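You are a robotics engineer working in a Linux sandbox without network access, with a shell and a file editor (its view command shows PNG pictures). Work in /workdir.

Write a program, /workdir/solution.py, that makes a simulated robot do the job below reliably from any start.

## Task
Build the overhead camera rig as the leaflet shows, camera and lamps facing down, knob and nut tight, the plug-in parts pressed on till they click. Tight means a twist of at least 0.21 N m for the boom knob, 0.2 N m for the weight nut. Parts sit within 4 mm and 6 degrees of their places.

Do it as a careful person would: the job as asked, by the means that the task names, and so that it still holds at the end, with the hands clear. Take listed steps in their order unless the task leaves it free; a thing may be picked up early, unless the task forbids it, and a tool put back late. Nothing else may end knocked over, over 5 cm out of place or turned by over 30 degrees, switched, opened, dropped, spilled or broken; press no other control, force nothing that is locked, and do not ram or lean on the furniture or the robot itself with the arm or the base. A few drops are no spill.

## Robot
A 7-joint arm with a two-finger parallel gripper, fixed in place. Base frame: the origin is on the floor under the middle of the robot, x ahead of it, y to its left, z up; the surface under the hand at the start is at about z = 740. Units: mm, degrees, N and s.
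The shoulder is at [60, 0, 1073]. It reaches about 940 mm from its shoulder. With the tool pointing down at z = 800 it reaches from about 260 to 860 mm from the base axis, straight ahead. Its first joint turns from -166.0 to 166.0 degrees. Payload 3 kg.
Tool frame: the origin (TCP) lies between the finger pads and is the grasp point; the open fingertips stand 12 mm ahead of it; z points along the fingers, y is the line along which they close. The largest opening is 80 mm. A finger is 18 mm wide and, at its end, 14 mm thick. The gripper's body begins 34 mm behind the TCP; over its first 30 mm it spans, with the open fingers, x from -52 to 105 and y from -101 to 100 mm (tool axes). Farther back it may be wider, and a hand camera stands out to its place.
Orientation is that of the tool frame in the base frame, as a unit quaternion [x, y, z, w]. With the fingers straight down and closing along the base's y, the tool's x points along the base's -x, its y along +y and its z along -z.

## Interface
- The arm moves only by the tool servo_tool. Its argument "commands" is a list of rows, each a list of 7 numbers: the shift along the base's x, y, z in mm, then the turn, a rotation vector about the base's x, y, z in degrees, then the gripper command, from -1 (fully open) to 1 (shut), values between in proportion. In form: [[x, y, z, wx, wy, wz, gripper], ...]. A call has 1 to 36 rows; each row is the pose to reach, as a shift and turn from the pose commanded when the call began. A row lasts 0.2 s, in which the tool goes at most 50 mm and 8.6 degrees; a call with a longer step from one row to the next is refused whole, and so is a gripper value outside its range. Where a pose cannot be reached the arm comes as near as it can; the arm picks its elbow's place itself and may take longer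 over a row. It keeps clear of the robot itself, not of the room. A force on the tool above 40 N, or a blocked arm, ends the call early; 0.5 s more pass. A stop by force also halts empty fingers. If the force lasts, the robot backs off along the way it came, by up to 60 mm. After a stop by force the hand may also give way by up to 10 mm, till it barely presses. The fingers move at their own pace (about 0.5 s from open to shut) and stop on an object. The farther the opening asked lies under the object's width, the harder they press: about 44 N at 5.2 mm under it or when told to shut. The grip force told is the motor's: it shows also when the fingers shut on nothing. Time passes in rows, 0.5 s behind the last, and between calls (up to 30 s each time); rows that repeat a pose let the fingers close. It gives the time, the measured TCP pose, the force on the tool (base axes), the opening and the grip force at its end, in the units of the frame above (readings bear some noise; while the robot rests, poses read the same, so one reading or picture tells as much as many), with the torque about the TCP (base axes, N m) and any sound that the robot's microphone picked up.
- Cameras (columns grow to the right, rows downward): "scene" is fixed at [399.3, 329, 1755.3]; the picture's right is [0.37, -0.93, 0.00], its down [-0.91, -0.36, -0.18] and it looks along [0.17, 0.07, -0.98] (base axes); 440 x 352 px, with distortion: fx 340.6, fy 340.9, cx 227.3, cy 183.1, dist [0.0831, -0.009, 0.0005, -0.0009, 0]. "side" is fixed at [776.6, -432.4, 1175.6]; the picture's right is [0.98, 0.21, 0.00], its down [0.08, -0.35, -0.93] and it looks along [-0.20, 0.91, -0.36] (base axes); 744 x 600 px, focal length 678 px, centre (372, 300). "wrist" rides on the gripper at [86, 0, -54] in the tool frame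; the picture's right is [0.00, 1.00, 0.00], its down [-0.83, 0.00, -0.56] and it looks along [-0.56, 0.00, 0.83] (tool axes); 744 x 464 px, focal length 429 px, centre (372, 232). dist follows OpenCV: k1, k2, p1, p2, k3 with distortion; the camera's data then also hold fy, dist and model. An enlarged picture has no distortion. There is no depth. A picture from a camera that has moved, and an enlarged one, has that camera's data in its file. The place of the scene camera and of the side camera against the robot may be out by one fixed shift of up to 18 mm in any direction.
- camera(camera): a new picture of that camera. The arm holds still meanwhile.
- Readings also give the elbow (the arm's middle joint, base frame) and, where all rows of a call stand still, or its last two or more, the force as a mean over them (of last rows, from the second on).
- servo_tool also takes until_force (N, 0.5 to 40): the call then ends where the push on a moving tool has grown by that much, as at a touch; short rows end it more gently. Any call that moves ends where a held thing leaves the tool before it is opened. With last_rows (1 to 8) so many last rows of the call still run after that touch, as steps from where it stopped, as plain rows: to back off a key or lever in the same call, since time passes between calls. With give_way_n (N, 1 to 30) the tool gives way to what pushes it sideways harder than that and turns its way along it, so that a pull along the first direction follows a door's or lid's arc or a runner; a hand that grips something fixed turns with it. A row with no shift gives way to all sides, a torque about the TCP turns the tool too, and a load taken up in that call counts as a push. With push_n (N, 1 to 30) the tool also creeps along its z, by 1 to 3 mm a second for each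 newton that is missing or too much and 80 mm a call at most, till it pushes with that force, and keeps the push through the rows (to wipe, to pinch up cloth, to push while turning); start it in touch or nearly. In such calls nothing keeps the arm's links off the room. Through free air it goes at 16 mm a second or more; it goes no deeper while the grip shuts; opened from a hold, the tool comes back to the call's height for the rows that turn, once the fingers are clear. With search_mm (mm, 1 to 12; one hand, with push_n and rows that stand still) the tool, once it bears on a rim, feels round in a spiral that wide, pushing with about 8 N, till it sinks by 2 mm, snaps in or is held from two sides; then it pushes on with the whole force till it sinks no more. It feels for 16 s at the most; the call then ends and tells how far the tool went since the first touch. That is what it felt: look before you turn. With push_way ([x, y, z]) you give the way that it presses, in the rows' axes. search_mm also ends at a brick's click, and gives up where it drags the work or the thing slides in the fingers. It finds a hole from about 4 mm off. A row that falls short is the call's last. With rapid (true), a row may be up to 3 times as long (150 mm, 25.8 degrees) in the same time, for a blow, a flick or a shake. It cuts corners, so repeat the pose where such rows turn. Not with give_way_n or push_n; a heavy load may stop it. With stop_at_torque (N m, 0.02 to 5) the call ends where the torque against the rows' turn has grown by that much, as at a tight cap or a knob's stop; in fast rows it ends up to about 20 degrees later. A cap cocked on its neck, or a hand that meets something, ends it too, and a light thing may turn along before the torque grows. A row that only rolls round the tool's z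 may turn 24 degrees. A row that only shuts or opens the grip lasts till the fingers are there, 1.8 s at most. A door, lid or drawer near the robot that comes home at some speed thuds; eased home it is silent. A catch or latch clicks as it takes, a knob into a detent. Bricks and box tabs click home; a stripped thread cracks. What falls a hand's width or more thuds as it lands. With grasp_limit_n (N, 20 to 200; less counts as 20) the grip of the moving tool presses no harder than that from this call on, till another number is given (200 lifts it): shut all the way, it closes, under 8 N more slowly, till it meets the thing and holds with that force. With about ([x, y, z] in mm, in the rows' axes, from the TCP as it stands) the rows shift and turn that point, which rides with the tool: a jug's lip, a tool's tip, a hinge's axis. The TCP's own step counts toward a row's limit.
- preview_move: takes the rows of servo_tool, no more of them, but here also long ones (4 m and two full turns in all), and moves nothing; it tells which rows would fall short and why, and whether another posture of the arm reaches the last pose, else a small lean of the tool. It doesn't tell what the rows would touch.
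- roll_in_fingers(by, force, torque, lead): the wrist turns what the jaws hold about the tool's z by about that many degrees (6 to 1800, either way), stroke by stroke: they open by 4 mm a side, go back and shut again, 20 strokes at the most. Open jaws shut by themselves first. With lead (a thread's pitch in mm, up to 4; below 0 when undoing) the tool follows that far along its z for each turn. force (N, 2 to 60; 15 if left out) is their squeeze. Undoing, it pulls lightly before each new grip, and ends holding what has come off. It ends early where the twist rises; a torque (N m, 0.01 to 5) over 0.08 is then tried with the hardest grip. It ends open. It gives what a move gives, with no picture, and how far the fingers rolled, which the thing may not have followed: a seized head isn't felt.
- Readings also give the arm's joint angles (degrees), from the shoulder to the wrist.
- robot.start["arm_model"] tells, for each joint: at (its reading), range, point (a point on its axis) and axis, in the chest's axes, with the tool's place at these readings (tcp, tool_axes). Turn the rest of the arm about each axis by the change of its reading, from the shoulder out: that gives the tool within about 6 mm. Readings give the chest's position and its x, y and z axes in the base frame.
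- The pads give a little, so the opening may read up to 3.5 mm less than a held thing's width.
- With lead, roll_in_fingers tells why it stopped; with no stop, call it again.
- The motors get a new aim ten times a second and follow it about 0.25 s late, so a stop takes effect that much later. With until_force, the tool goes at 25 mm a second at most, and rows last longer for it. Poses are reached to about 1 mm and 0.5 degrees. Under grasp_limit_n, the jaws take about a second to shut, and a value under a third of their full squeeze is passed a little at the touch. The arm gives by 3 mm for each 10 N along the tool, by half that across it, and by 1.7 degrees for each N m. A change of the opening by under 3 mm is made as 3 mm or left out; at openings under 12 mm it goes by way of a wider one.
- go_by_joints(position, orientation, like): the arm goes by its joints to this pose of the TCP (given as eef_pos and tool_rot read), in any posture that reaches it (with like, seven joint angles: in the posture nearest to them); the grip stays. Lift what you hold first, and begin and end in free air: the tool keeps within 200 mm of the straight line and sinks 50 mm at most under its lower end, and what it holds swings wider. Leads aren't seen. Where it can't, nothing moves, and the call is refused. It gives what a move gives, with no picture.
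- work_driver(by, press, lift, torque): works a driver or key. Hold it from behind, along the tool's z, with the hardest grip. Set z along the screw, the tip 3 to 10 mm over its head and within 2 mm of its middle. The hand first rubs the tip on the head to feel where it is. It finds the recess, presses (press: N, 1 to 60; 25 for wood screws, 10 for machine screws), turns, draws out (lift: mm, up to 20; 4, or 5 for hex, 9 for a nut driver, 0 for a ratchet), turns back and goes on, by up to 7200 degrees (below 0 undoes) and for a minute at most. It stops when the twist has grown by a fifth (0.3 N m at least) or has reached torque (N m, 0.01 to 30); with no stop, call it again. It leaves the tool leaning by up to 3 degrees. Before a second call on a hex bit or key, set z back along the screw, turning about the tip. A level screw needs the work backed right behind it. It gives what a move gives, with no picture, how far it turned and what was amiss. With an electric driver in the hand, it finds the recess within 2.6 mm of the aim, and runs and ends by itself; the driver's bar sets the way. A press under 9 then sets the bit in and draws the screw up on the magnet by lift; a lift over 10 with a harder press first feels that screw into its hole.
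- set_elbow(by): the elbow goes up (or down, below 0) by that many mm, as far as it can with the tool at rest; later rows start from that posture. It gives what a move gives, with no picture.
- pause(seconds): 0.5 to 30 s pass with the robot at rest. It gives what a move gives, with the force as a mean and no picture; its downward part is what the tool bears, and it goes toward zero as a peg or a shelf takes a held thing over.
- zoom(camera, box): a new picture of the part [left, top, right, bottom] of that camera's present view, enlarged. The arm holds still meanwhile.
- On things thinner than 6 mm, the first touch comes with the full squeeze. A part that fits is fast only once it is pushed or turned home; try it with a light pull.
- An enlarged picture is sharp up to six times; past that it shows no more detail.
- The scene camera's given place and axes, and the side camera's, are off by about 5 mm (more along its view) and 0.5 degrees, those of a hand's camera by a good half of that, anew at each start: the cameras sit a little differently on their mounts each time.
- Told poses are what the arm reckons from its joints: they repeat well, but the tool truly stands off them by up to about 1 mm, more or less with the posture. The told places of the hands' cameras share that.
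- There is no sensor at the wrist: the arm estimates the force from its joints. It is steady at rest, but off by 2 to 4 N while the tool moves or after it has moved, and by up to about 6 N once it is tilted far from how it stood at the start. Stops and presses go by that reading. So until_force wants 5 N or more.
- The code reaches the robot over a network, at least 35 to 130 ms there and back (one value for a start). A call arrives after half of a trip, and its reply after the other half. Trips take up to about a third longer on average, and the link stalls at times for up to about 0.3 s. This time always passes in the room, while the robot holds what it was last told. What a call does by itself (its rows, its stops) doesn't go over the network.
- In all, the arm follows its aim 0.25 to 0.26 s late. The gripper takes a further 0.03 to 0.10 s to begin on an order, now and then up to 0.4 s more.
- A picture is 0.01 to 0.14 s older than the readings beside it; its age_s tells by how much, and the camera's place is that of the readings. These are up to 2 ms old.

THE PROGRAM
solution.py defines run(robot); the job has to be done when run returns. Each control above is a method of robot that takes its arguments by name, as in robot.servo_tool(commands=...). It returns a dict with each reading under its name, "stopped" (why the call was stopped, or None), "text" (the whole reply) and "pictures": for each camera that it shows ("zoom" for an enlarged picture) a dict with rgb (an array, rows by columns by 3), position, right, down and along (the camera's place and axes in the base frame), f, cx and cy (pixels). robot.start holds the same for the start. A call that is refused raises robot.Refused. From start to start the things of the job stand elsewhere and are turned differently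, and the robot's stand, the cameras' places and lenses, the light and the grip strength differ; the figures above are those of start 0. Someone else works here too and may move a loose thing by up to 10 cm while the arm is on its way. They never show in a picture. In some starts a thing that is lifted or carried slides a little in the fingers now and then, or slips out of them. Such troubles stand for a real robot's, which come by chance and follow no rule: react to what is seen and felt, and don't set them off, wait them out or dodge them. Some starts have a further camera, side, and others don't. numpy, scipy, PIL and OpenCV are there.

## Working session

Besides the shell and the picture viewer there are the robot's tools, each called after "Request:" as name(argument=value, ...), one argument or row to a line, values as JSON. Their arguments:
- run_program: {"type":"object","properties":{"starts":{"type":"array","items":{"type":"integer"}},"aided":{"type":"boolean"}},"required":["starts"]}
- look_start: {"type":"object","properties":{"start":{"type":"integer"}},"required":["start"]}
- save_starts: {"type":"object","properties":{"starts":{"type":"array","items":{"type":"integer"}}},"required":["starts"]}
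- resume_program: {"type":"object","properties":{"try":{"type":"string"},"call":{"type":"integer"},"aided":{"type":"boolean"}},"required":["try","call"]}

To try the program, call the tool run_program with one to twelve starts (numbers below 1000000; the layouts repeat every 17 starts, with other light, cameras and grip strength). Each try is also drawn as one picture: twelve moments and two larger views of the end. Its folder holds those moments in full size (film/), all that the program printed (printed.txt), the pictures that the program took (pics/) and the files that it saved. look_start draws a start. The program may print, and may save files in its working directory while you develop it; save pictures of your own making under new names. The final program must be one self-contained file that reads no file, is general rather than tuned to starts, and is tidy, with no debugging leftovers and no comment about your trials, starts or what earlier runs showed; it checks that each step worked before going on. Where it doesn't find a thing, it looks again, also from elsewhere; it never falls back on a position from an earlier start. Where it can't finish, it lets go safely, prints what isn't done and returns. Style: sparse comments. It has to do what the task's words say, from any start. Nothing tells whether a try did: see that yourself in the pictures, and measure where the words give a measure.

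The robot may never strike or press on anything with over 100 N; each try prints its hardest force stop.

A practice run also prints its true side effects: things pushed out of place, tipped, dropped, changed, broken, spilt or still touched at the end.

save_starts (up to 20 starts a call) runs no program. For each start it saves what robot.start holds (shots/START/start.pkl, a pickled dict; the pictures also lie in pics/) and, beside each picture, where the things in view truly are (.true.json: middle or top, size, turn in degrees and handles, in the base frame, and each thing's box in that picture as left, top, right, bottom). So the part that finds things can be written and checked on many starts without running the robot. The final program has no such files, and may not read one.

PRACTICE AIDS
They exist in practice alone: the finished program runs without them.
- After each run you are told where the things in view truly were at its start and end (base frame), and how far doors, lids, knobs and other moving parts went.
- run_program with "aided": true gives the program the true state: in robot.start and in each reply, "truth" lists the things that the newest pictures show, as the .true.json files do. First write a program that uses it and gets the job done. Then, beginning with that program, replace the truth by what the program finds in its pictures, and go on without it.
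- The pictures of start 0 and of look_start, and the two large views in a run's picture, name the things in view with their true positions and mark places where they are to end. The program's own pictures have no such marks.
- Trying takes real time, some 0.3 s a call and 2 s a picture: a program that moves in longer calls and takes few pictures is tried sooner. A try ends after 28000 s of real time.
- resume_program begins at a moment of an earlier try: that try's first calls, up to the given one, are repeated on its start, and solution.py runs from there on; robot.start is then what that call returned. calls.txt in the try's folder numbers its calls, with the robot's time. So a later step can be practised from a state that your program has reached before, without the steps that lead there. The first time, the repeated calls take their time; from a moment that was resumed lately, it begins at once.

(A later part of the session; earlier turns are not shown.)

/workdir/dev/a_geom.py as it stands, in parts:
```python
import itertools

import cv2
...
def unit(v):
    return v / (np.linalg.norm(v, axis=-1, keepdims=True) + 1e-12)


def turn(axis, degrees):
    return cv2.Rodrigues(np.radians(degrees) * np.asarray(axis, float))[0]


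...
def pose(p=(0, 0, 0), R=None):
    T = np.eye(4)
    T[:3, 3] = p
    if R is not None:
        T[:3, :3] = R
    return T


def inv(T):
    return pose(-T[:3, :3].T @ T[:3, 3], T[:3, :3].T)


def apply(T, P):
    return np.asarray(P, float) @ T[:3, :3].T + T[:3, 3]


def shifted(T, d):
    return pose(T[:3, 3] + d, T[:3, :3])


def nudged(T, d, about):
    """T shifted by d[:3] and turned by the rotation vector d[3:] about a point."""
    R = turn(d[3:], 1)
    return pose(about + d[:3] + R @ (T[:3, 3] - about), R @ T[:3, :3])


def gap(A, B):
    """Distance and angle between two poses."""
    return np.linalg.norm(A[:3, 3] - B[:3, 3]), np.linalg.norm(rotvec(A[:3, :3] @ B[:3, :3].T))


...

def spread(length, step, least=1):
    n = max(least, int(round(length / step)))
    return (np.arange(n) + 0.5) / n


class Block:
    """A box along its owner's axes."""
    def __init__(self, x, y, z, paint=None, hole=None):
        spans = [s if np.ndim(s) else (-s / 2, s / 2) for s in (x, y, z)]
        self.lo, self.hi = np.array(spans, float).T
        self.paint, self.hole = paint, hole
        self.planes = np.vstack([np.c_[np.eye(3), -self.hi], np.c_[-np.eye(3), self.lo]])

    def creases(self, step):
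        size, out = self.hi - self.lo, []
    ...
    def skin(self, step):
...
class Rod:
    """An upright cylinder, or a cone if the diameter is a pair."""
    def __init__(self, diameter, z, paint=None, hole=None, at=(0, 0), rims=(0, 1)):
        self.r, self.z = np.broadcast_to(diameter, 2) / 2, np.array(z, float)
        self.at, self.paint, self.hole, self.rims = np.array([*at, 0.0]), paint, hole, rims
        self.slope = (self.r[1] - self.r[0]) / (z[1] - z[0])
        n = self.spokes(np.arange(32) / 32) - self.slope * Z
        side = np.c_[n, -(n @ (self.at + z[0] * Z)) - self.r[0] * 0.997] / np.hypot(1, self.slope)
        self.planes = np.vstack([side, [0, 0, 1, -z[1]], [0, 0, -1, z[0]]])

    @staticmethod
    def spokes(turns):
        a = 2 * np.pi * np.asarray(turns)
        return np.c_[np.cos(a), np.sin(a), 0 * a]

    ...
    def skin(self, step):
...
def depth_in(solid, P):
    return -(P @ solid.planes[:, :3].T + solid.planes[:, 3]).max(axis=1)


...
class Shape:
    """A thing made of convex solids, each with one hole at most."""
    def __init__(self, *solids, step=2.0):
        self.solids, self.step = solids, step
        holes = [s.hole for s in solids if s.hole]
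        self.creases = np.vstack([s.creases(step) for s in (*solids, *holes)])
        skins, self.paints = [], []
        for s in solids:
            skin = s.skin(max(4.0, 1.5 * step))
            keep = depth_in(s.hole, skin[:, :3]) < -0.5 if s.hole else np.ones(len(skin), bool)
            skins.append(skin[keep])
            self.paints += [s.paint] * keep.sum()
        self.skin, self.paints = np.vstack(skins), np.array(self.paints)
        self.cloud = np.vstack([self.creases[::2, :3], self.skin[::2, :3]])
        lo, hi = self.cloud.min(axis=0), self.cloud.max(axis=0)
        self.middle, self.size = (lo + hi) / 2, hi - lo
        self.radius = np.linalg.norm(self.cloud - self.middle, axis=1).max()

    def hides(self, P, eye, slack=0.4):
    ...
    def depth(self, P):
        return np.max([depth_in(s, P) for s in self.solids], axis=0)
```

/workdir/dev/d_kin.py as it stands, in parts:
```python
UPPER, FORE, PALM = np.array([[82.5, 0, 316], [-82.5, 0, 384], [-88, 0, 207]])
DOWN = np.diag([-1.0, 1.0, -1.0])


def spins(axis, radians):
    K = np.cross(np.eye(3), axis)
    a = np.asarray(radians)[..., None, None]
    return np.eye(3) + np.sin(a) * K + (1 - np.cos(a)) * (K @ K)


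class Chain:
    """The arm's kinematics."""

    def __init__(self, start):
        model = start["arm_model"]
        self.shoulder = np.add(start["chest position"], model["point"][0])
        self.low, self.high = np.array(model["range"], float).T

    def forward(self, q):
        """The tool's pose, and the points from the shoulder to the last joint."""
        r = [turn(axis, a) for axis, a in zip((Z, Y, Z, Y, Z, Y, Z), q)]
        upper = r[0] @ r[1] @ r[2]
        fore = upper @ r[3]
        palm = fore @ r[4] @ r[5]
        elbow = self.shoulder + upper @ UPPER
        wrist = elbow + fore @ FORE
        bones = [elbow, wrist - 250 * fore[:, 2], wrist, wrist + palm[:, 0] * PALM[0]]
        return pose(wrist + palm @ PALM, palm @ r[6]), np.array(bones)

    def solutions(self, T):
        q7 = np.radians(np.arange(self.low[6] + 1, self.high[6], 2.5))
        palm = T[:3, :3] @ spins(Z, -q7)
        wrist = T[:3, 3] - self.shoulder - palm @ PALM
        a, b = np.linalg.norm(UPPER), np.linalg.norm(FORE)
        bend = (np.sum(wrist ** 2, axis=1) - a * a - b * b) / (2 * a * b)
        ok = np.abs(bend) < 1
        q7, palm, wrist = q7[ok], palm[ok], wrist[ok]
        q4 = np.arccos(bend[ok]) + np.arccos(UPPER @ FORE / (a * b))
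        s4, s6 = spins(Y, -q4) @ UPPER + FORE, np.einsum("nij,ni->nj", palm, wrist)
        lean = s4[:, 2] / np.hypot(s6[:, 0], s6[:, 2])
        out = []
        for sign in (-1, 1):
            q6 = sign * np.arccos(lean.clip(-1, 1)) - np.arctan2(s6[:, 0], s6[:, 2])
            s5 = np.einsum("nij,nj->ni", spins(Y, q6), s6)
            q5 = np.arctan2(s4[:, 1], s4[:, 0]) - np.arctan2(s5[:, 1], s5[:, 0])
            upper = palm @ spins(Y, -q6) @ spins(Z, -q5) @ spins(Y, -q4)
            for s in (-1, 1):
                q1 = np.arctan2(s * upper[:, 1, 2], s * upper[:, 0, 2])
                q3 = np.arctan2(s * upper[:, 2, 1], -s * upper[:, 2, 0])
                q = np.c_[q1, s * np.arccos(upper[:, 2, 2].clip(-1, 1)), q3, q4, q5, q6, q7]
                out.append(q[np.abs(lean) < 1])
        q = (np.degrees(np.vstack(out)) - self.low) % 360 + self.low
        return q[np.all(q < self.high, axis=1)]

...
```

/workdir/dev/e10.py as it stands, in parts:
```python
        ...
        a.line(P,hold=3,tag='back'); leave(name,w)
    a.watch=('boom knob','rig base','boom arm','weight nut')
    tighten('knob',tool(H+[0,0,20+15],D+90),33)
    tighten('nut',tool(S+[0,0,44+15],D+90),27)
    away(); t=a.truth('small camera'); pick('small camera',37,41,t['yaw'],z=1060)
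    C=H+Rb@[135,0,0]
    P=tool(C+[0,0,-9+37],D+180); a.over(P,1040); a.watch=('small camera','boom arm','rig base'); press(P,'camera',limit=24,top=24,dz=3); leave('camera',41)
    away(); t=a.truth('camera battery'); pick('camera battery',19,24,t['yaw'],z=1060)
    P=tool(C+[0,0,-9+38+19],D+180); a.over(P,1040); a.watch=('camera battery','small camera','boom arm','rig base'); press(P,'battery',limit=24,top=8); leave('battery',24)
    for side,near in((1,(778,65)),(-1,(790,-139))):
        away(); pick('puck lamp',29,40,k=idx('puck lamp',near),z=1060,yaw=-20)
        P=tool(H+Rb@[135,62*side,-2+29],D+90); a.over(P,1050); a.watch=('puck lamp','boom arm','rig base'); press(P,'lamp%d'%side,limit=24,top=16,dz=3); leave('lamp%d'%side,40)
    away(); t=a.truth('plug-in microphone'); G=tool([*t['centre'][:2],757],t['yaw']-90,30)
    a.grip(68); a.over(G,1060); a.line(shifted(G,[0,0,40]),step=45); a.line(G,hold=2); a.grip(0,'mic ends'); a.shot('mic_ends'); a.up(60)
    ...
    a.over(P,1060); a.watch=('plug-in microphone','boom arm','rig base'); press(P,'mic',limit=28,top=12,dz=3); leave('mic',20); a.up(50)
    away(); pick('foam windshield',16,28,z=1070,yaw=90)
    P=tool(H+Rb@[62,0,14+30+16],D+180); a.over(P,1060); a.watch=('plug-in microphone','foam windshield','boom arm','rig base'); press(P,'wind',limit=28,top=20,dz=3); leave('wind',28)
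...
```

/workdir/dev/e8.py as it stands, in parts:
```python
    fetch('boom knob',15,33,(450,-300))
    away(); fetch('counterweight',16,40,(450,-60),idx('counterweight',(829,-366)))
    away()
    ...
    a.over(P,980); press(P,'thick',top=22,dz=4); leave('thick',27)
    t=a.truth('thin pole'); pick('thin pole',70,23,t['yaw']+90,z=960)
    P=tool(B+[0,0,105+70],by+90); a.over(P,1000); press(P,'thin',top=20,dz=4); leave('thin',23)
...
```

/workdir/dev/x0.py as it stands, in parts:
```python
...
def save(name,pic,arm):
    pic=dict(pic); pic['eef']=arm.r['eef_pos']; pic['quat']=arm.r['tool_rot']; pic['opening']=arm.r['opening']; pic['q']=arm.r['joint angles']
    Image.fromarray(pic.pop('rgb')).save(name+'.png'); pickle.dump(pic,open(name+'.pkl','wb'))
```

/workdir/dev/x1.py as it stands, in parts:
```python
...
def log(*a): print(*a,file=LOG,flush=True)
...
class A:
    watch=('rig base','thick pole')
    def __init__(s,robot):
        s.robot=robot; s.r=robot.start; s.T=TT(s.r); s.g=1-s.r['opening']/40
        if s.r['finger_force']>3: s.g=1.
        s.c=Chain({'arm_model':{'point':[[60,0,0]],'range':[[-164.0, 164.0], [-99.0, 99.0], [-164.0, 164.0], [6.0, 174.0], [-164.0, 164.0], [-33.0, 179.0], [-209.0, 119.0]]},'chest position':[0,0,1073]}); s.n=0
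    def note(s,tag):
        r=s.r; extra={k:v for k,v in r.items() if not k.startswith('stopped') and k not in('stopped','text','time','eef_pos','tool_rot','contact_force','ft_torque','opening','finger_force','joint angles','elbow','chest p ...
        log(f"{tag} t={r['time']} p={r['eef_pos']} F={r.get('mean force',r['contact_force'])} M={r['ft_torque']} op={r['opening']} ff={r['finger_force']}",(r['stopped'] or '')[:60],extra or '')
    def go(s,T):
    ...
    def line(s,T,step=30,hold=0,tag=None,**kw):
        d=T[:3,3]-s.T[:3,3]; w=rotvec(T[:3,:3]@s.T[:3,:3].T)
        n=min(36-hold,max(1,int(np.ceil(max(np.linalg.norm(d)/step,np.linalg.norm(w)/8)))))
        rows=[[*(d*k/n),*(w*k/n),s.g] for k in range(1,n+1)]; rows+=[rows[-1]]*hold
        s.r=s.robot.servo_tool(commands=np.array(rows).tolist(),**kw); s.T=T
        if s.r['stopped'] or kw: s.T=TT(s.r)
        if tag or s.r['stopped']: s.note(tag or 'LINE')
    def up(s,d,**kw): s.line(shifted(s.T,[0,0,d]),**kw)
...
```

View /workdir/pics/m.png

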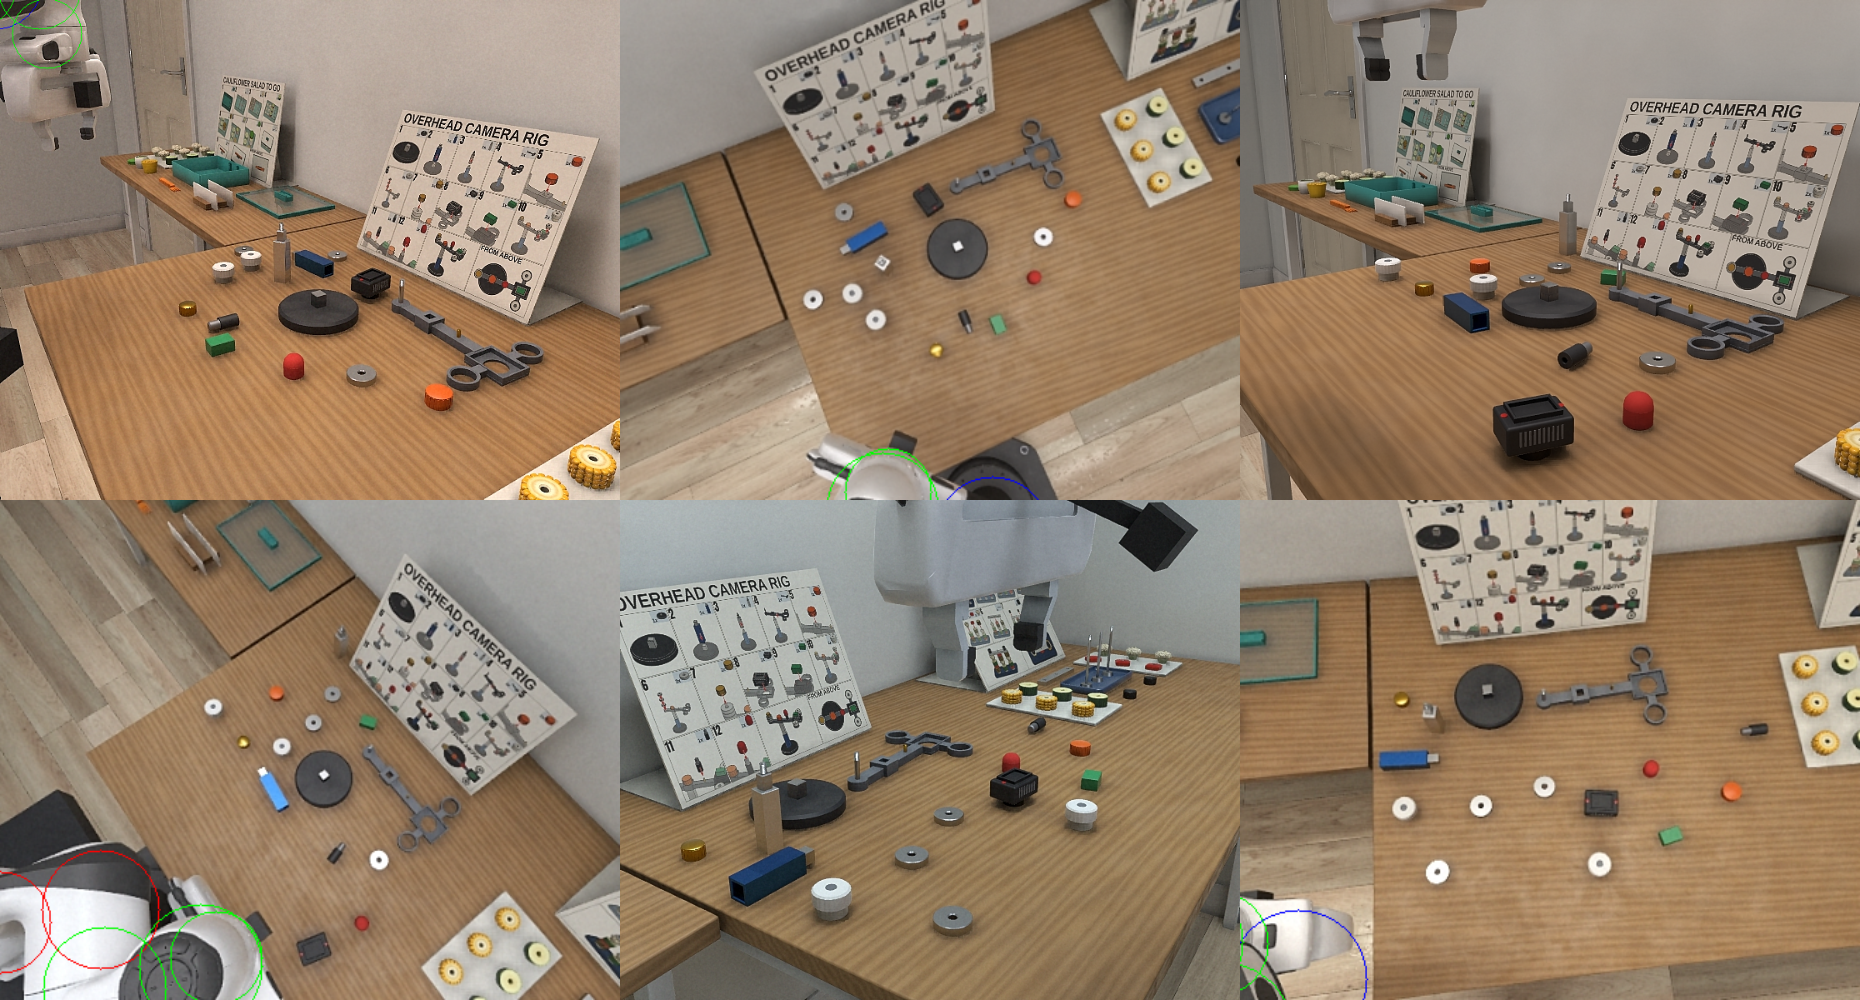

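View /workdir/runs/016_start27/film.png

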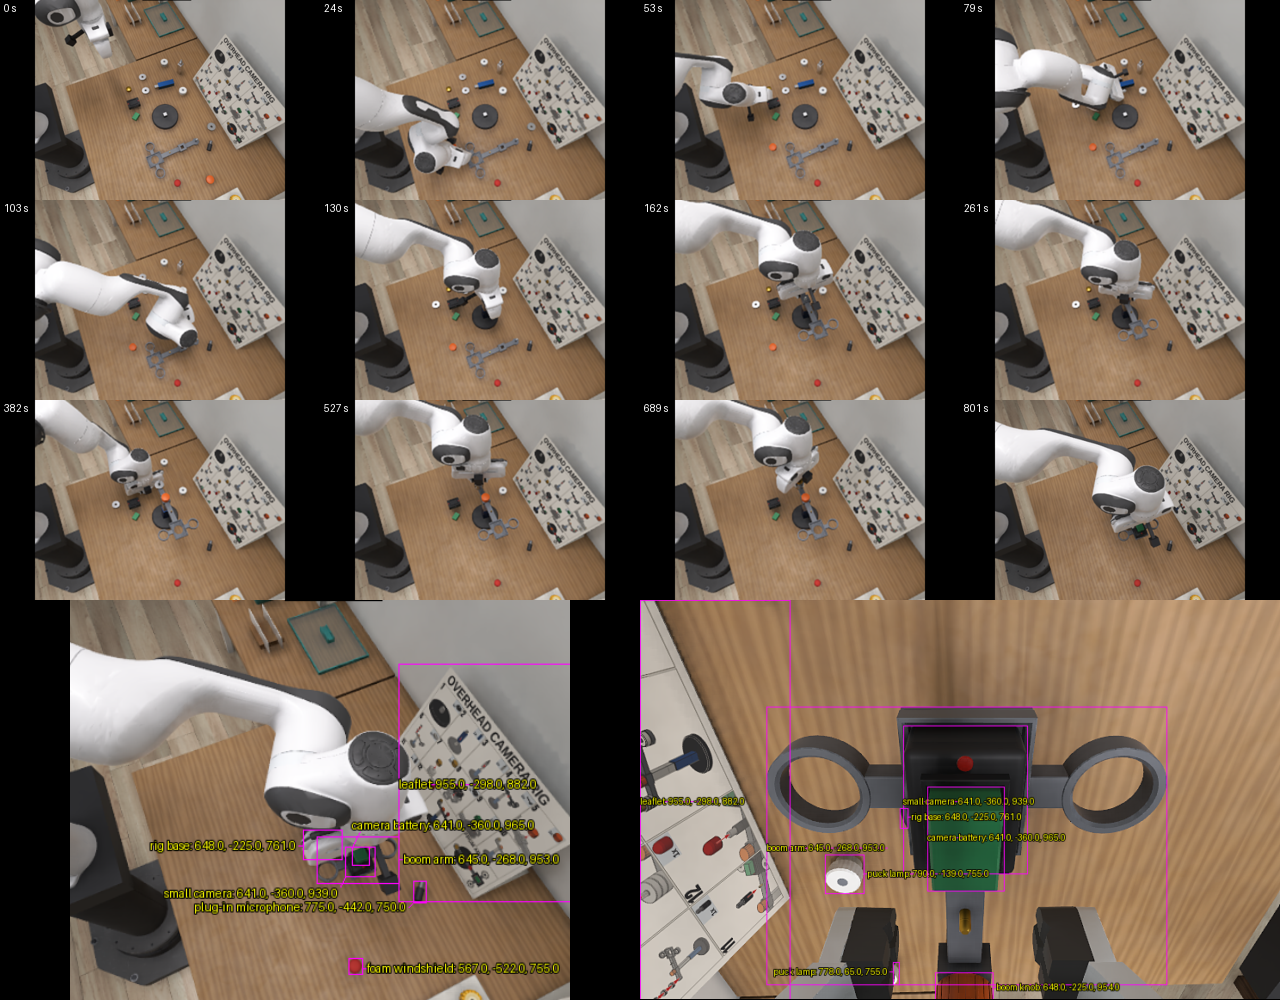

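```bash
cd /workdir; python3 - <<'E'
s=open('dev/a_geom.py').read()
s=s.replace("import itertools\n","import functools\nimport itertools\n")
s=s.replace('''        self.planes = np.vstack([np.c_[np.eye(3), -self.hi], np.c_[-np.eye(3), self.lo]])
''','''        self.planes = np.vstack([np.c_[np.eye(3), -self.hi], np.c_[-np.eye(3), self.lo]])
        self.corners = np.array(list(itertools.product(*spans)), float)
''')
s=s.replace('''[0, 0, -1, z[0]]])

    @staticmethod''','''[0, 0, -1, z[0]]])
        self.corners = np.vstack([self.at + h * Z + r * self.spokes(np.arange(16) / 16) for h, r in zip(z, self.r)])
        self.lo, self.hi = self.corners.min(axis=0), self.corners.max(axis=0)

    @staticmethod''')
s=s.replace('''            keep = depth_in(s.hole, skin[:, :3]) < -0.5 if s.hole else np.ones(len(skin), bool)
''','''            keep = self.depth(skin[:, :3] + 0.5 * skin[:, 3:]) < 0
            if s.hole:
                keep &= depth_in(s.hole, skin[:, :3]) < -0.5
''')
s=s.replace('''        lo, hi = self.cloud.min(axis=0), self.cloud.max(axis=0)
''','''        self.corners = np.vstack([s.corners for s in solids])
        lo, hi = self.corners.min(axis=0), self.corners.max(axis=0)
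''')
s=s.replace("np.linalg.norm(self.cloud - self.middle, axis=1).max()","np.linalg.norm(self.corners - self.middle, axis=1).max()")
s=s.replace('''def spread(length''','''def lean(way):
    """The angle of a direction from the upright."""
    return np.degrees(np.arccos(np.clip(way[..., 2], -1, 1)))


def spins(axis, radians):
    K = np.cross(np.eye(3), axis)
    a = np.asarray(radians)[..., None, None]
    return np.eye(3) + np.sin(a) * K + (1 - np.cos(a)) * (K @ K)


def spread(length''')
open('dev/a_geom.py','w').write(s)
s=open('dev/d_kin.py').read()
a=s.index("def spins"); b=s.index("class Chain")
s=s[:a]+s[b:]
a=s.index("    def forward"); b=s.index("    def solutions")
s=s[:a]+'''    def forward(self, q):
        """The tool's pose, and balls (x, y, z, radius) that fill the forearm and the wrist."""
        r = [turn(axis, a) for axis, a in zip((Z, Y, Z, Y, Z, Y, Z), q)]
        upper = r[0] @ r[1] @ r[2]
        fore = upper @ r[3] @ r[4]
        palm = fore @ r[5]
        wrist = self.shoulder + upper @ (UPPER + r[3] @ FORE)
        balls = np.vstack([FORE_BALLS[:, :3] @ fore.T, PALM_BALLS[:, :3] @ palm.T]) + wrist
        return pose(wrist + palm @ PALM, palm @ r[6]), np.c_[balls, np.r_[FORE_BALLS[:, 3], PALM_BALLS[:, 3]]]

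'''+s[b:]
s=s.replace("DOWN = np","""FORE_BALLS = np.array([[0, 75, 0, 58], [0, 85, -80, 45], [0, 45, -160, 55], [0, 0, -240, 65], [0, 0, -350, 90]])
PALM_BALLS = np.array([[0, -25, 0, 60], [-45, -10, 0, 60], [-88, 0, 0, 58], [-88, 0, 60, 50]])
DOWN = np""").replace("lean = s4","rise = s4").replace("np.arccos(lean.clip","np.arccos(rise.clip").replace("np.abs(lean)","np.abs(rise)")
open('dev/d_kin.py','w').write(s)
E
cat > dev/b_view.py <<'E'


PAINTS = ("black", "grey", "steel", "white", "blue", "green", "orange", "brass", "red", "wood")


def above(x, limit, width):
    return 0.5 + 0.5 * np.tanh((x - limit) / width)


class View:
    """A picture with its camera's pose (x right, y down, z along) and what blocks the sight."""

    def __init__(self, picture, camera, blinds=()):
        self.rgb = np.ascontiguousarray(picture["rgb"], np.uint8)
        self.f, self.centre = picture["f"], np.array([picture["cx"], picture["cy"]]) - 0.5
        self.camera, self.eye, self.blinds = camera, camera[:3, 3], list(blinds)
        self.tone = cv2.GaussianBlur(np.log(self.rgb.astype(np.float32) + 25), (0, 0), 1.0)

    @functools.cached_property
    def paints(self):
        """How much each pixel looks like each paint; the table top sets the tint and the brightness."""
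        r, g, b = np.log(cv2.GaussianBlur(self.rgb.astype(np.float32), (0, 0), 0.8) + 8).transpose(2, 0, 1)
        r, b = r - g, b - g
        wood = (np.abs(r - 0.29) < 0.16) & (np.abs(b + 0.35) < 0.12) & (self.cover(self.blinds) == 0)
        if wood.mean() > 0.03:
            r, b = r - np.median(r[wood]) + 0.27, b - np.median(b[wood]) - 0.345
        g = g - (np.median(g[wood]) if wood.mean() > 0.03 else 4.8)
        plain = above(b - r, -0.4, 0.07) * above(r, -0.27, 0.07) * above(-b, -0.27, 0.07) * above(b, -0.3, 0.07)
        return np.array([
            plain * above(-g, 0.25, 0.2), plain * above(-g, -0.35, 0.2), plain * above(g, -0.6, 0.25),
            plain * above(g, -0.3, 0.25), above(b, 0.2, 0.08) * above(-r, 0.2, 0.1),
            above(-r, 0.22, 0.08) * above(-b, 0.1, 0.08), above(r, 0.54, 0.07) * above(-b, 0.45, 0.1),
            above(-b, 0.62, 0.08) * above(-r, -0.6, 0.08), above(r, 0.65, 0.1) * above(b, -0.45, 0.1),
            above(-np.hypot(r - 0.28, b + 0.35), -0.17, 0.03)], np.float32)

    def cover(self, items, grow=1):
        """The pixels that these things take up."""
        mask = np.zeros(self.rgb.shape[:2], np.uint8)
        for shape, T in items:
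            for solid in shape.solids:
                uv, z = self.project(apply(T, solid.corners))
                if z.min() > 5:
                    cv2.fillConvexPoly(mask, cv2.convexHull(np.round(uv).astype(np.int32)), 1)
        return cv2.dilate(mask, np.ones((2 * grow + 1,) * 2))

    def flatten(self, image, origin, across, along, size):
        """The image as it falls on a plane, which is given by a corner and the steps of its two axes."""
        K = np.array([[self.f, 0, self.centre[0]], [0, self.f, self.centre[1]], [0, 0, 1]])
        H = K @ self.camera[:3, :3].T @ np.c_[across, along, origin - self.eye]
        return cv2.warpPerspective(image, H, size, flags=cv2.INTER_LINEAR | cv2.WARP_INVERSE_MAP)

    def project(self, P):
        Q = (P - self.eye) @ self.camera[:3, :3]
        z = np.maximum(Q[..., 2], 1.0)
        return self.centre + self.f * Q[..., :2] / z[..., None], z

    def sees(self, P, others=(), border=4):
        uv, z = self.project(P)
        ok = (z > 20) & np.all((uv > border) & (uv < np.array(self.rgb.shape[1::-1]) - border), axis=1)
        ray = unit(P - self.eye)
        for shape, T in (*self.blinds, *others):
            to = apply(T, shape.middle) - self.eye
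            near = np.flatnonzero(ok & (to @ to - (ray @ to) ** 2 < (shape.radius + 2) ** 2))
            if len(near):
                ok[near] = ~shape.hides(apply(inv(T), P[near]), apply(inv(T), self.eye))
        return ok

    def edges(self, shape, T, others=()):
        """Points of the shape's visible edges, and the normals of their planes of sight."""
        E = shape.edges(apply(inv(T), self.eye))
        P = apply(T, E[:, :3])
        N = np.cross(unit(P - self.eye), E[:, 3:] @ T[:3, :3].T)
        ok = (np.linalg.norm(N, axis=1) > 0.3) & self.sees(P, others)
        return P[ok], unit(N[ok])

    def steps(self, P, N, reach):
        """Where, in mm along N, the picture has sharp steps near each point, and how clear they are."""
        uv, z = self.project(P)
        n = self.project(P + 0.1 * N)[0] - uv
        t = unit(self.project(P + 0.1 * unit(np.cross(N, P - self.eye)))[0] - uv)
        across = np.c_[-t[:, 1], t[:, 0]]
        scale = 10 * np.sum(n * across, axis=1)
        half = int(reach * np.median(np.abs(scale))) + 7
        k = np.arange(-half, half + 1)
        profile = 0
        for side in np.linspace(-1, 1, 5) * min(3, 2 * np.median(np.abs(scale))):
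            at = ((uv + side * t)[:, None] + k[None, :, None] * across[:, None]).astype(np.float32)
            profile += cv2.remap(self.tone, at[..., 0], at[..., 1], cv2.INTER_LINEAR, None, cv2.BORDER_REPLICATE)
        slope = np.gradient(profile / 5, axis=1)
        sharp = np.linalg.norm(slope - 0.7 * cv2.blur(slope, (11, 1)), axis=2)
        a, b, c = sharp[:, :-2], sharp[:, 1:-1], sharp[:, 2:]
        peak = (b >= a) & (b > c) & (b >= 0.35 * cv2.dilate(b, np.ones((1, 11))))
        fine = np.clip(0.5 * (a - c) / np.minimum(a - 2 * b + c, -1e-6), -0.5, 0.5)
        clear = peak * b ** 2 / (b ** 2 + 0.02 ** 2)
        best = np.argsort(-clear, axis=1)[:, :8]
        offset = (k[1:-1] + fine) / scale[:, None]
        return np.take_along_axis(offset, best, 1), np.take_along_axis(clear, best, 1)


def sightings(items, views, reach, others=(), within=None):
    """Edge points of the items in all views, with their normals and the picture's steps near them."""
    found = [(np.zeros((0, 3)), np.zeros((0, 3)), np.zeros((0, 8)), np.zeros((0, 8)))]
    for view, item in itertools.product(views, items):
        P, N = view.edges(*item, [*others, *(i for i in items if i is not item)])
        if within:
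            near = np.linalg.norm(P - within[0], axis=1) < within[1]
            P, N = P[near], N[near]
        if len(P) > 2:
            found.append((P, N, *view.steps(P, N, reach)))
    return [np.vstack(column) for column in zip(*found)]


def fit(items, views, slack, others=(), sigmas=(1.5, 0.7, 0.35), axes=np.eye(3), within=None):
    """The rigid motion that lays the items on the pictures' edges, and the share of edges that agree.

    slack holds the expected error along and about the axes; within, a point and a radius, limits the edges used.
    """
    basis = np.kron(np.eye(2), axes) * np.asarray(slack, float)
    about = within[0] if within else apply(items[0][1], items[0][0].middle)
    D, x, score = np.eye(4), np.zeros(6), 0.0
    for sigma in sigmas:
        P, N, offset, clear = sightings([(s, D @ T) for s, T in items], views, 2.5 * sigma, others, within)
        if len(P) < 12:
            return np.eye(4), 0.0
        J = np.c_[N, np.radians(np.cross(P - apply(D, about), N))] @ basis
        dx = np.zeros(6)
        for _ in range(10):
            vote = clear * np.exp(-0.5 * ((offset - (J @ dx)[:, None]) / sigma) ** 2)
            total = vote.sum(axis=1)
            weighted = J.T * total / (total + 0.3) * 0.25 / sigma ** 2
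            aim = (vote * offset).sum(axis=1) / (total + 1e-9)
            dx = np.linalg.solve(weighted @ J + np.eye(6), weighted @ aim - x)
        x = x + dx
        D, score = nudged(np.eye(4), basis @ x, about), vote.max(axis=1).mean()
    return D, score
E
cat > dev/c_parts.py <<'E'


def boom_shape():
    solids = [
        Rod(30, (0, 13.6), "grey", at=(-70, 0)),
        Rod(7.8, (13.6, 55), at=(-70, 0)),
        Block((-59, -16), 19.8, (0, 13.6), "grey"),
        Block(32, 32, (0, 19.6), "grey", Block(13.5, 13.5, (-0.01, 19.61))),
        Block((16, 101), 19.8, (0, 13.6), "grey"),
        Rod(5.5, (13.6, 24.2), at=(62, 0)),
        Block((101, 169), 51.4, (0, 3.8), "grey", Rod(35, (-0.01, 3.81), at=(135, 0))),
        Block((101, 169), 51.4, (3.8, 13.5), "grey", Block((104.2, 165.8), 45.4, (3.79, 13.51))),
    ]
    for side in (-1, 1):
        at = (135, 62 * side)
        solids.append(Rod(42.7, (0, 11.5), "grey", Rod(33.2, (-0.01, 11.51), at=at), at=at))
        solids.append(Block((127, 143), sorted((25.7 * side, 42 * side)), (0, 11), "grey"))
    return Shape(*solids, step=2.5)


def blind(diameter, depth):
    return Rod(diameter, (-0.01, depth), rims=(0,))


class Kind:
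    """A sort of part.

    symmetry: equal turns about z (0: round). tilts: the turns (axis, degrees) in which it can rest.
    grips: the closing axis, the width, and the faces' span along the other two axes.
    skirt: the height that the fingers must keep above at its seat.
    """

    def __init__(self, name, shape, symmetry, paint, tilts, grips, skirt=2.0, joint="loose"):
        self.name, self.shape, self.symmetry, self.paint = name, shape, symmetry, paint
        self.grips, self.skirt, self.joint = grips, skirt, joint
        self.rests = [self.resting(turn(*tilt)) for tilt in tilts]

    def resting(self, R, floor=0.0):
        """The pose in which it lies on a floor, turned by R, with its middle over the origin."""
        return pose(np.r_[-(R @ self.shape.middle)[:2], floor - (self.shape.corners @ R[2]).min()], R)

    def alike(self, step=15):
        return [pose(R=turn(Z, a)) for a in np.arange(0, 360, 360 / self.symmetry if self.symmetry else step)]


UP, SIDE, FLANK, OVER = (Z, 0), (Y, 90), (X, 90), (X, 180)
AXIS = (0, 0)

BASE = Kind("base", Shape(
    Rod(130, (0, 15.7), "black"), Rod((130, 122.2), (15.7, 20), "black", rims=(1,)),
    Block(18, 18, (20, 40.6), "steel"), step=2.5),
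    4, "black", [UP], [(1, 18, (-8, 8), (22, 40))])
THICK = Kind("thick pole", Shape(
    Block(27, 27, (0, 85), "blue", Block(18.6, 18.6, (-0.01, 23))), Block(15.2, 15.2, (85, 104), "steel")),
    4, "blue", [SIDE, UP], [(1, 27, (-12, 12), (25, 84))], joint="snap")
THIN = Kind("thin pole", Shape(
    Block(23, 23, (0, 79.7), "steel", Block(15.8, 15.8, (-0.01, 21))), Block(13, 13, (79.7, 98.3), "steel"),
    Rod(8, (98.3, 111.8), "steel")),
    4, "steel", [UP, SIDE], [(1, 23, (-10, 10), (25, 79))], joint="snap")
BOOM = Kind("boom", boom_shape(), 1, "grey", [UP], [
    (1, 32, (-15, 15), (1, 19)), (1, 20, (27, 90), (1, 13)), (1, 20, (-46, -27), (1, 13))])
KNOB = Kind("boom knob", Shape(Rod(33, (0, 17), "orange", blind(9, 14)), step=1.5),
            0, "orange", [UP, OVER, SIDE], [(1, 33, AXIS, (1, 17)), (2, 18, (-10, 10), (-10, 10))], 3, "screw")
WEIGHT = Kind("counterweight", Shape(
    Rod(39.8, (0, 8.8), "steel", Rod(9.3, (-0.01, 8.81))),
    Rod((39.8, 38.4), (8.8, 10), "steel", Rod((9.3, 11.4), (8.79, 10.01), rims=(1,)), rims=(1,)), step=1.5),
    0, "steel", [UP], [(1, 40, AXIS, (0, 10))], 1.5)
NUT = Kind("weight nut", Shape(Rod(27, (0, 15.9), "brass", blind(9, 13)), step=1.5),
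           0, "brass", [UP, OVER, SIDE], [(1, 27, AXIS, (1, 16)), (2, 17, (-8, 8), (-8, 8))], 3, "screw")
CAMERA = Kind("camera", Shape(
    Rod(31, (0, 13), "black"), Block(58, 41.2, (13, 37.3), "black"),
    Block(41.9, 29.6, (37.3, 42), "black", Block(36.7, 24.6, (38, 42.01)))),
    2, "black", [UP, OVER, FLANK, SIDE], [(1, 43, (-24, 24), (14, 37)), (0, 59, (-17, 17), (14, 37))], 24.5)
BATTERY = Kind("battery", Shape(
    Block(36, 24, (0, 17.6), "green"), Block(33.4, 21.4, (17.6, 19), "green"), step=1.5),
    2, "green", [UP, OVER, FLANK, SIDE], [(1, 24, (-17, 17), (1, 17)), (0, 36, (-11, 11), (1, 17))], 7, "snap")
LAMP = Kind("lamp", Shape(
    Rod(31.6, (0, 13.7), "white"), Rod(40.2, (13.7, 27.7), "white"),
    Rod((40.2, 36.2), (27.7, 30), "white", rims=(1,)), Rod(12, (30, 30.2), rims=(1,)), step=1.5),
    0, "white", [UP, OVER, SIDE], [(1, 40, AXIS, (14, 28)), (2, 30, (-10, 10), (-10, 10))], 16)
MICROPHONE = Kind("microphone", Shape(
    Rod(19.7, (0, 30), "black", blind(6.5, 12)), Rod(14, (30, 45.5), "steel"),
    Rod((14, 10), (45.5, 47.6), "steel", rims=(1,)), step=1.5),
    0, "black", [SIDE, UP], [(1, 20, AXIS, (1, 29)), (2, 48, (-4, 4), (-4, 4))], joint="snap")
WINDSHIELD = Kind("windshield", Shape(
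    Rod(28, (0, 17.5), "red", blind(15, 17)), Rod((28, 25.2), (17.5, 24.4), "red", rims=()),
    Rod((25.2, 13.2), (24.4, 30), "red", rims=()), step=1.5),
    0, "red", [UP, SIDE], [(1, 28, AXIS, (1, 19))], joint="snap")
E
cat > dev/g_find.py <<'E'


def match(kind, rest, spots, layers):
    """How well the paints agree with a part at each of the spots (x, y, yaw in radians)."""
    shape = kind.shape
    normal = shape.skin[:, 3:] @ rest[:3, :3].T
    telling = np.flatnonzero((shape.paints != None) & (normal[:, 2] > np.where(shape.paints == "steel", 0.6, -0.5)))
    telling = np.random.default_rng(0).permutation(telling)[:110]
    paint = np.array([PAINTS.index(p) for p in shape.paints[telling]])
    R = spins(Z, spots[:, 2]).transpose(0, 2, 1)
    P, N = apply(rest, shape.skin[telling, :3]) @ R + (spots * (1, 1, 0))[:, None], normal[telling] @ R
    hits, seen = 0, 0
    for view, free in layers:
        u, v = np.round(view.project(P)[0]).astype(int).transpose(2, 0, 1)
        u, v = u.clip(0, free.shape[1] - 1), v.clip(0, free.shape[0] - 1)
        weight = np.sum(N * unit(view.eye - P), axis=2).clip(0) * free[v, u]
        hits, seen = hits + (weight * view.paints[paint, v, u]).sum(axis=1), seen + weight.sum(axis=1)
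    return hits / (seen + 0.04 * len(telling))


def uncovered(views, items):
    """Each view with the pixels that are not hidden by or given to these things."""
    layers = []
    for view in views:
        free = 1 - view.cover([*view.blinds, *items]).astype(np.float32)
        free[[0, -1]] = free[:, [0, -1]] = 0
        layers.append((view, free))
    return layers


def blobs(kind, rest, layers, centre, count):
    """Places where the part's paint shows in a patch of about its size."""
    shape, cell, size = kind.shape, 3.0, 400
    tops = (shape.paints == kind.paint) & (shape.skin[:, 3:] @ rest[2, :3] > 0.6)
    P = apply(rest, shape.skin[tops, :3])
    corner = np.r_[centre[:2] - cell * size / 2, P[:, 2].mean()]
    plane = corner, cell * X, cell * Y, (size, size)
    hits = sum(v.flatten(v.paints[PAINTS.index(kind.paint)] * free, *plane) for v, free in layers)
    share = hits / (0.2 + sum(v.flatten(free, *plane) for v, free in layers))
    width = np.sqrt(P[:, :2].var(axis=0).sum()) / cell
    peak = cv2.GaussianBlur(share, (0, 0), 0.6 * width) - 0.8 * cv2.GaussianBlur(share, (0, 0), 1.5 * width)
    j, i = np.nonzero((peak >= cv2.dilate(peak, np.ones((2 * int(width) + 3,) * 2))) & (peak > 0.04))
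    return (corner[:2] + cell * np.c_[i, j])[np.argsort(-peak[j, i])[:count]]


def settle_on(kind, rest, near, layers):
    """The spot near a place where the paints agree best with the part."""
    rng, reach = np.random.default_rng(0), 0.6 * kind.shape.radius
    many = 6000 if reach > 40 else 600
    spots = np.r_[near, 0] + rng.uniform(-1, 1, (many, 3)) * (reach, reach, np.pi)
    for scale in (0.2, 0.1, 0.05, 0.02):
        best = spots[np.argsort(-match(kind, rest, spots, layers))[:25]]
        spots = np.vstack([best, np.repeat(best, 12, 0) + rng.normal(size=(300, 3)) * scale * (reach, reach, 1.2)])
    score = match(kind, rest, spots, layers)
    return spots[score.argmax()], score.max()


def placed(rest, spot):
    return pose((spot[0], spot[1], 0), spins(Z, spot[2])) @ rest


def polish(kind, T, views, others, sigmas, swings=(0,)):
    """The best fit of a resting part, tried from several turns about the upright."""
    tries = []
    for swing in swings:
        start = nudged(T, np.array([0, 0, 0, 0, 0, swing]), apply(T, kind.shape.middle))
        D, score = fit([(kind.shape, start)], views, (5, 5, 0.2, 0.05, 0.05, 8), others, sigmas)
        tries.append((score, D @ start))
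    return max(tries, key=lambda t: t[0])


def swings(kind, T):
    if abs(T[2, 2]) < 0.7:
        return (0, 180, 12, -12, 192, 168) if kind.shape.size[2] > 45 else range(0, 360, 20)
    return {0: (0,), 1: (0,), 2: range(0, 180, 15), 4: range(0, 90, 15)}[kind.symmetry]


def sight(kind, rests, views, others, centre, count=4):
    """Possible poses of a part in the views, with the agreement of edges and of paints."""
    layers, found = uncovered(views, others), []
    for rest in rests:
        for near in blobs(kind, rest, layers, centre, count):
            spot, paint = settle_on(kind, rest, near, layers)
            if paint > 0.4:
                T = placed(rest, spot)
                edge, T = polish(kind, T, views, others, (3, 1.6, 1), swings(kind, T))
                found.append((edge, match(kind, T, np.zeros((1, 3)), layers)[0], T))
    return found
E
cat > dev/dbg.py <<'E'
import pickle,glob,time
from PIL import Image
TILT=np.radians(34.24)
MOUNT=pose([86,0,-54],np.array([[0,1,0],[-np.cos(TILT),0,-np.sin(TILT)],[-np.sin(TILT),0,np.cos(TILT)]]).T)
def fing(op): return Shape(*[Block(22,sorted((s*op/2,s*(op/2+t))),z) for s in(-1,1) for t,z in((15,(-9,13)),(27,(-34,-9)))],step=30)
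def loadview(name,err=(-1,1.2,-3)):
    p=pickle.load(open(name+'.pkl','rb')); p['rgb']=np.array(Image.open(name+'.png').convert('RGB'))
    if 'camera' in p:
        v=View(p,p['camera'],[(fingers(round(p['opening'])),p['tool'])]); v.tool=p['tool']; v.p=p; return v
    R=Rotation.from_matrix(np.c_[p['right'],p['down'],p['along']]).as_matrix()
    tool=pose(p['eef'],R@MOUNT[:3,:3].T); v=View(p,tool@shifted(MOUNT,err),[(fing(p['opening']),tool)]); v.tool=tool
    v.p=p; return v
def draw(view,items,others=(),k=1,col=(0,255,0),im=None):
    if im is None: im=cv2.resize(view.rgb,None,fx=k,fy=k,interpolation=cv2.INTER_CUBIC)
    for shape,T in items:
        P,N=view.edges(shape,T,others)
        for u in view.project(P)[0]: cv2.circle(im,tuple(np.round(((u+.5)*k-.5)*16).astype(int)),12,col,-1,cv2.LINE_AA,4)
    return im
def tile(ims,n,out,w=None):
    if w: ims=[cv2.resize(i,(w,int(i.shape[0]*w/i.shape[1])),interpolation=cv2.INTER_AREA) for i in ims]
    H=max(i.shape[0] for i in ims);W=max(i.shape[1] for i in ims)
    M=np.zeros((H*((len(ims)+n-1)//n),W*n,3),np.uint8)
    for k,i in enumerate(ims): M[k//n*H:k//n*H+i.shape[0],k%n*W:k%n*W+i.shape[1]]=i
    Image.fromarray(M).save(out)
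np.set_printoptions(precision=2,suppress=True,linewidth=160)
def kinds(): return {'rig base':BASE,'boom arm':BOOM,'thick pole':THICK,'small camera':CAMERA,'boom knob':KNOB,'camera battery':BATTERY,'foam windshield':WINDSHIELD,'weight nut':NUT,'puck lamp':LAMP,'counterweight':WEIGHT,'plug-in microphone':MICROPHONE,'thin pole':THIN}
def truepose(t):
    R=turn(Z,t['yaw'])@turn(Y,t['tilt']); off=np.array([42 if t['name']=='boom arm' else 0,0,t['size'][2]/2])
    return pose(np.array(t['centre'])-R@off,R)
def layout(s): return [t for t in pickle.load(open('/workdir/dev/layouts.pkl','rb'))[s%17] if t['name'] in kinds()]
def err(kind,T,U):
    d=np.linalg.norm(apply(T,kind.shape.middle)-apply(U,kind.shape.middle))
    a=np.degrees(np.arccos(np.clip(T[:3,2]@U[:3,2],-1,1))) if not kind.symmetry else min(gap(T@S,U)[1] for S in kind.alike())
    return d,a
E
cat > dev/t8.py <<'E'
import sys
for f in('a_geom','b_view','c_parts','d_kin','g_find','dbg'): exec(open(f'dev/{f}.py').read())
for s in map(int,sys.argv[1:]):
    views=[loadview(f'runs/007_start{s}/ov{k}',(0,0,0)) for k in range(3)]
    L=layout(s); c=np.mean([t['centre'] for t in L],axis=0); others=[]; line=[]; t0=time.time()
    for name,kind in kinds().items():
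        tr=[truepose(t) for t in L if t['name']==name]
        f=sight(kind,[shifted(kind.rests[0],740*Z)],views,others,c,3+len(tr))
        good=[];bad=[]
        for e,p,T in f:
            d,a=min(err(kind,T,U) for U in tr)
            (good if d<10 else bad).append(f'{e*100:.0f}/{p*100:.0f}'+(f'!{d:.0f},{a:.0f}' if d<10 and (d>6 or a>6) else ''))
            if d<10: others.append((kind.shape,T))
        line.append(f"{kind.name[:5]} {' '.join(good)}{' MISS' if len(good)<len(tr) else ''}"+(f" ({' '.join(bad)})" if bad else ''))
    print(s,f'{time.time()-t0:.0f}s','|'.join(line))
E
export OMP_NUM_THREADS=1 OPENBLAS_NUM_THREADS=1; (python3 dev/t8.py 18 19 22 24 25 & python3 dev/t8.py 26 29 30 31 33; wait)
```

```text
18 6s base 60/85!5,7 (33/30)|boom  MISS (13/78 14/85 11/76 21/80)|thick 69/84|camer 63/78 (31/55 28/40 34/48)|boom  54/79|batte 54/77|winds 64/83|weigh 58/79 (70/64)|lamp 55/90 52/84 (32/66 34/62 28/63)|count 68/98 67/97 62/97 (22/91 31/90 29/69)|micro 66/79 (41/46 41/60 39/40)|thin  65/95 (21/70 16/85 25/53)
19 6s base 69/84 (25/71 22/28)|boom  MISS (14/84 12/75 12/79 19/76)|thick 74/82|camer 66/76 (27/78 25/51 29/30)|boom  79/77|batte 71/76|winds 72/86|weigh 73/78 (48/61 60/67)|lamp 61/90 60/88 (20/81 31/66 36/62)|count 70/97 76/97 75/97 (33/72 33/72 24/81)|micro 76/81 (28/73 32/40 50/62)|thin   MISS (21/78 20/76 26/86 20/79)
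22 6s base 59/83|boom  MISS (13/76 20/82 19/77 15/73)|thick 69/78|camer 63/77 (28/50 34/33 41/13)|boom  57/67|batte 57/80|winds 61/81|weigh 53/69 (59/55)|lamp 50/82 50/79 (35/64 35/65 20/76)|count 56/98 57/98 MISS (43/75 36/65 26/82 33/64)|micro 87/85 (36/75 32/67 40/38)|thin  54/94 (22/81 23/82 27/92)
24 6s base 80/81 (34/26)|boom  MISS (10/80 16/76 20/81 21/78)|thick 81/71|camer 64/73 (39/44 37/41)|boom  79/86|batte 76/80 (69/35)|winds 79/88|weigh 83/82 (48/64 43/67 45/65)|lamp 71/89 69/87 (31/66 38/65 40/60)|count 83/98 77/97 87/96 (27/81 36/65 26/87)|micro 78/83 (47/49 35/55 48/57)|thin  71/92 (23/72 27/67 17/0)
25 6s base 53/83!7,2 (18/42)|boom  MISS (16/79 14/75 14/80 17/81)|thick  MISS (58/62)|camer 61/62 (21/54 34/48)|boom  50/76|batte 42/73|winds 63/82!8,0|weigh 46/74!10,0 (45/59 42/58 42/64)|lamp 46/81 48/83 (30/64 28/63 54/81)|count 54/96 50/95!6,0 86/96 (24/83 27/77 26/91)|micro 62/72 (52/67 37/57 29/30)|thin  56/74 (24/55 28/64 21/72)
26 6s base  MISS (54/89 23/27)|boom  MISS (19/82 21/89 15/80 16/76)|thick  MISS (54/62)|camer 62/74!6,0 (17/91 16/90)|boom   MISS (62/79)|batte 67/80!7,1|winds 59/84!9,0|weigh  MISS (46/72 59/78 56/65)|lamp 56/90 54/89!7,0 (34/73 23/86 34/64)|count 71/98 69/98!7,0 67/97!8,0 (21/95 27/91 34/84)|micro  MISS (59/78 43/68 29/83 42/51)|thin   MISS (21/91 18/65 21/41 22/81)
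29 6s base 58/88!7,6 (29/34)|boom  MISS (18/85 27/79 19/85 14/75)|thick 47/68|camer 47/79!8,1 (27/56 33/64 39/40)|boom   MISS|batte 49/74|winds 60/79!8,0|weigh 49/73!8,0 (67/65 45/62 46/73)|lamp 46/84!8,0 46/82!8,0 (38/56 22/82 28/68)|count 47/89!7,0 52/89!7,0 51/85!7,0 (31/68 30/91 23/96)|micro  MISS (34/82 46/51 56/50 36/80)|thin   MISS (31/79 22/80 33/59 32/79)
30 6s base 60/85!5,8 (17/39)|boom  MISS (20/84 21/73 17/73 21/70)|thick 75/74|camer 64/76 (32/54 26/54 28/29)|boom  58/73|batte 55/85|winds 69/83|weigh 50/70 (44/57)|lamp 57/83 58/89 (19/73 44/77 33/61)|count 62/96 57/92 77/95 (26/73 19/95 33/69)|micro 55/72 (29/78 25/71 20/38)|thin  57/80!7,1 (25/82 25/55 23/90)
31 6s base 61/85!7,13 (24/46 15/29)|boom  MISS (12/77 20/82 17/71 19/74)|thick 58/63!7,0|camer 58/78 (24/40 32/70 34/32)|boom  62/83!8,0|batte 55/79!6,1|winds  MISS (76/86)|weigh 48/82!8,0 (45/61 60/60)|lamp 43/89 49/90!6,0 (26/72 28/69 23/85)|count 59/96!7,0 91/93 MISS (28/75 32/74 24/92 22/73)|micro 53/77!6,0 (27/72 39/78 37/47)|thin  53/84!8,1 (29/89 34/79 26/76)
33 6s base 64/86 (22/53 31/34)|boom  MISS (25/79 16/77 27/85 20/85)|thick 61/60|camer 64/76 (34/64 36/37 41/27)|boom  72/75|batte 72/87|winds 84/87|weigh 76/84 (46/62 44/54)|lamp 62/90 62/88 (19/75 25/61 27/65)|count 69/98 71/97 75/96 (36/64 26/92 26/96)|micro 65/78 (43/44 30/54 33/80)|thin  58/88 (26/90 25/71 28/87)
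```

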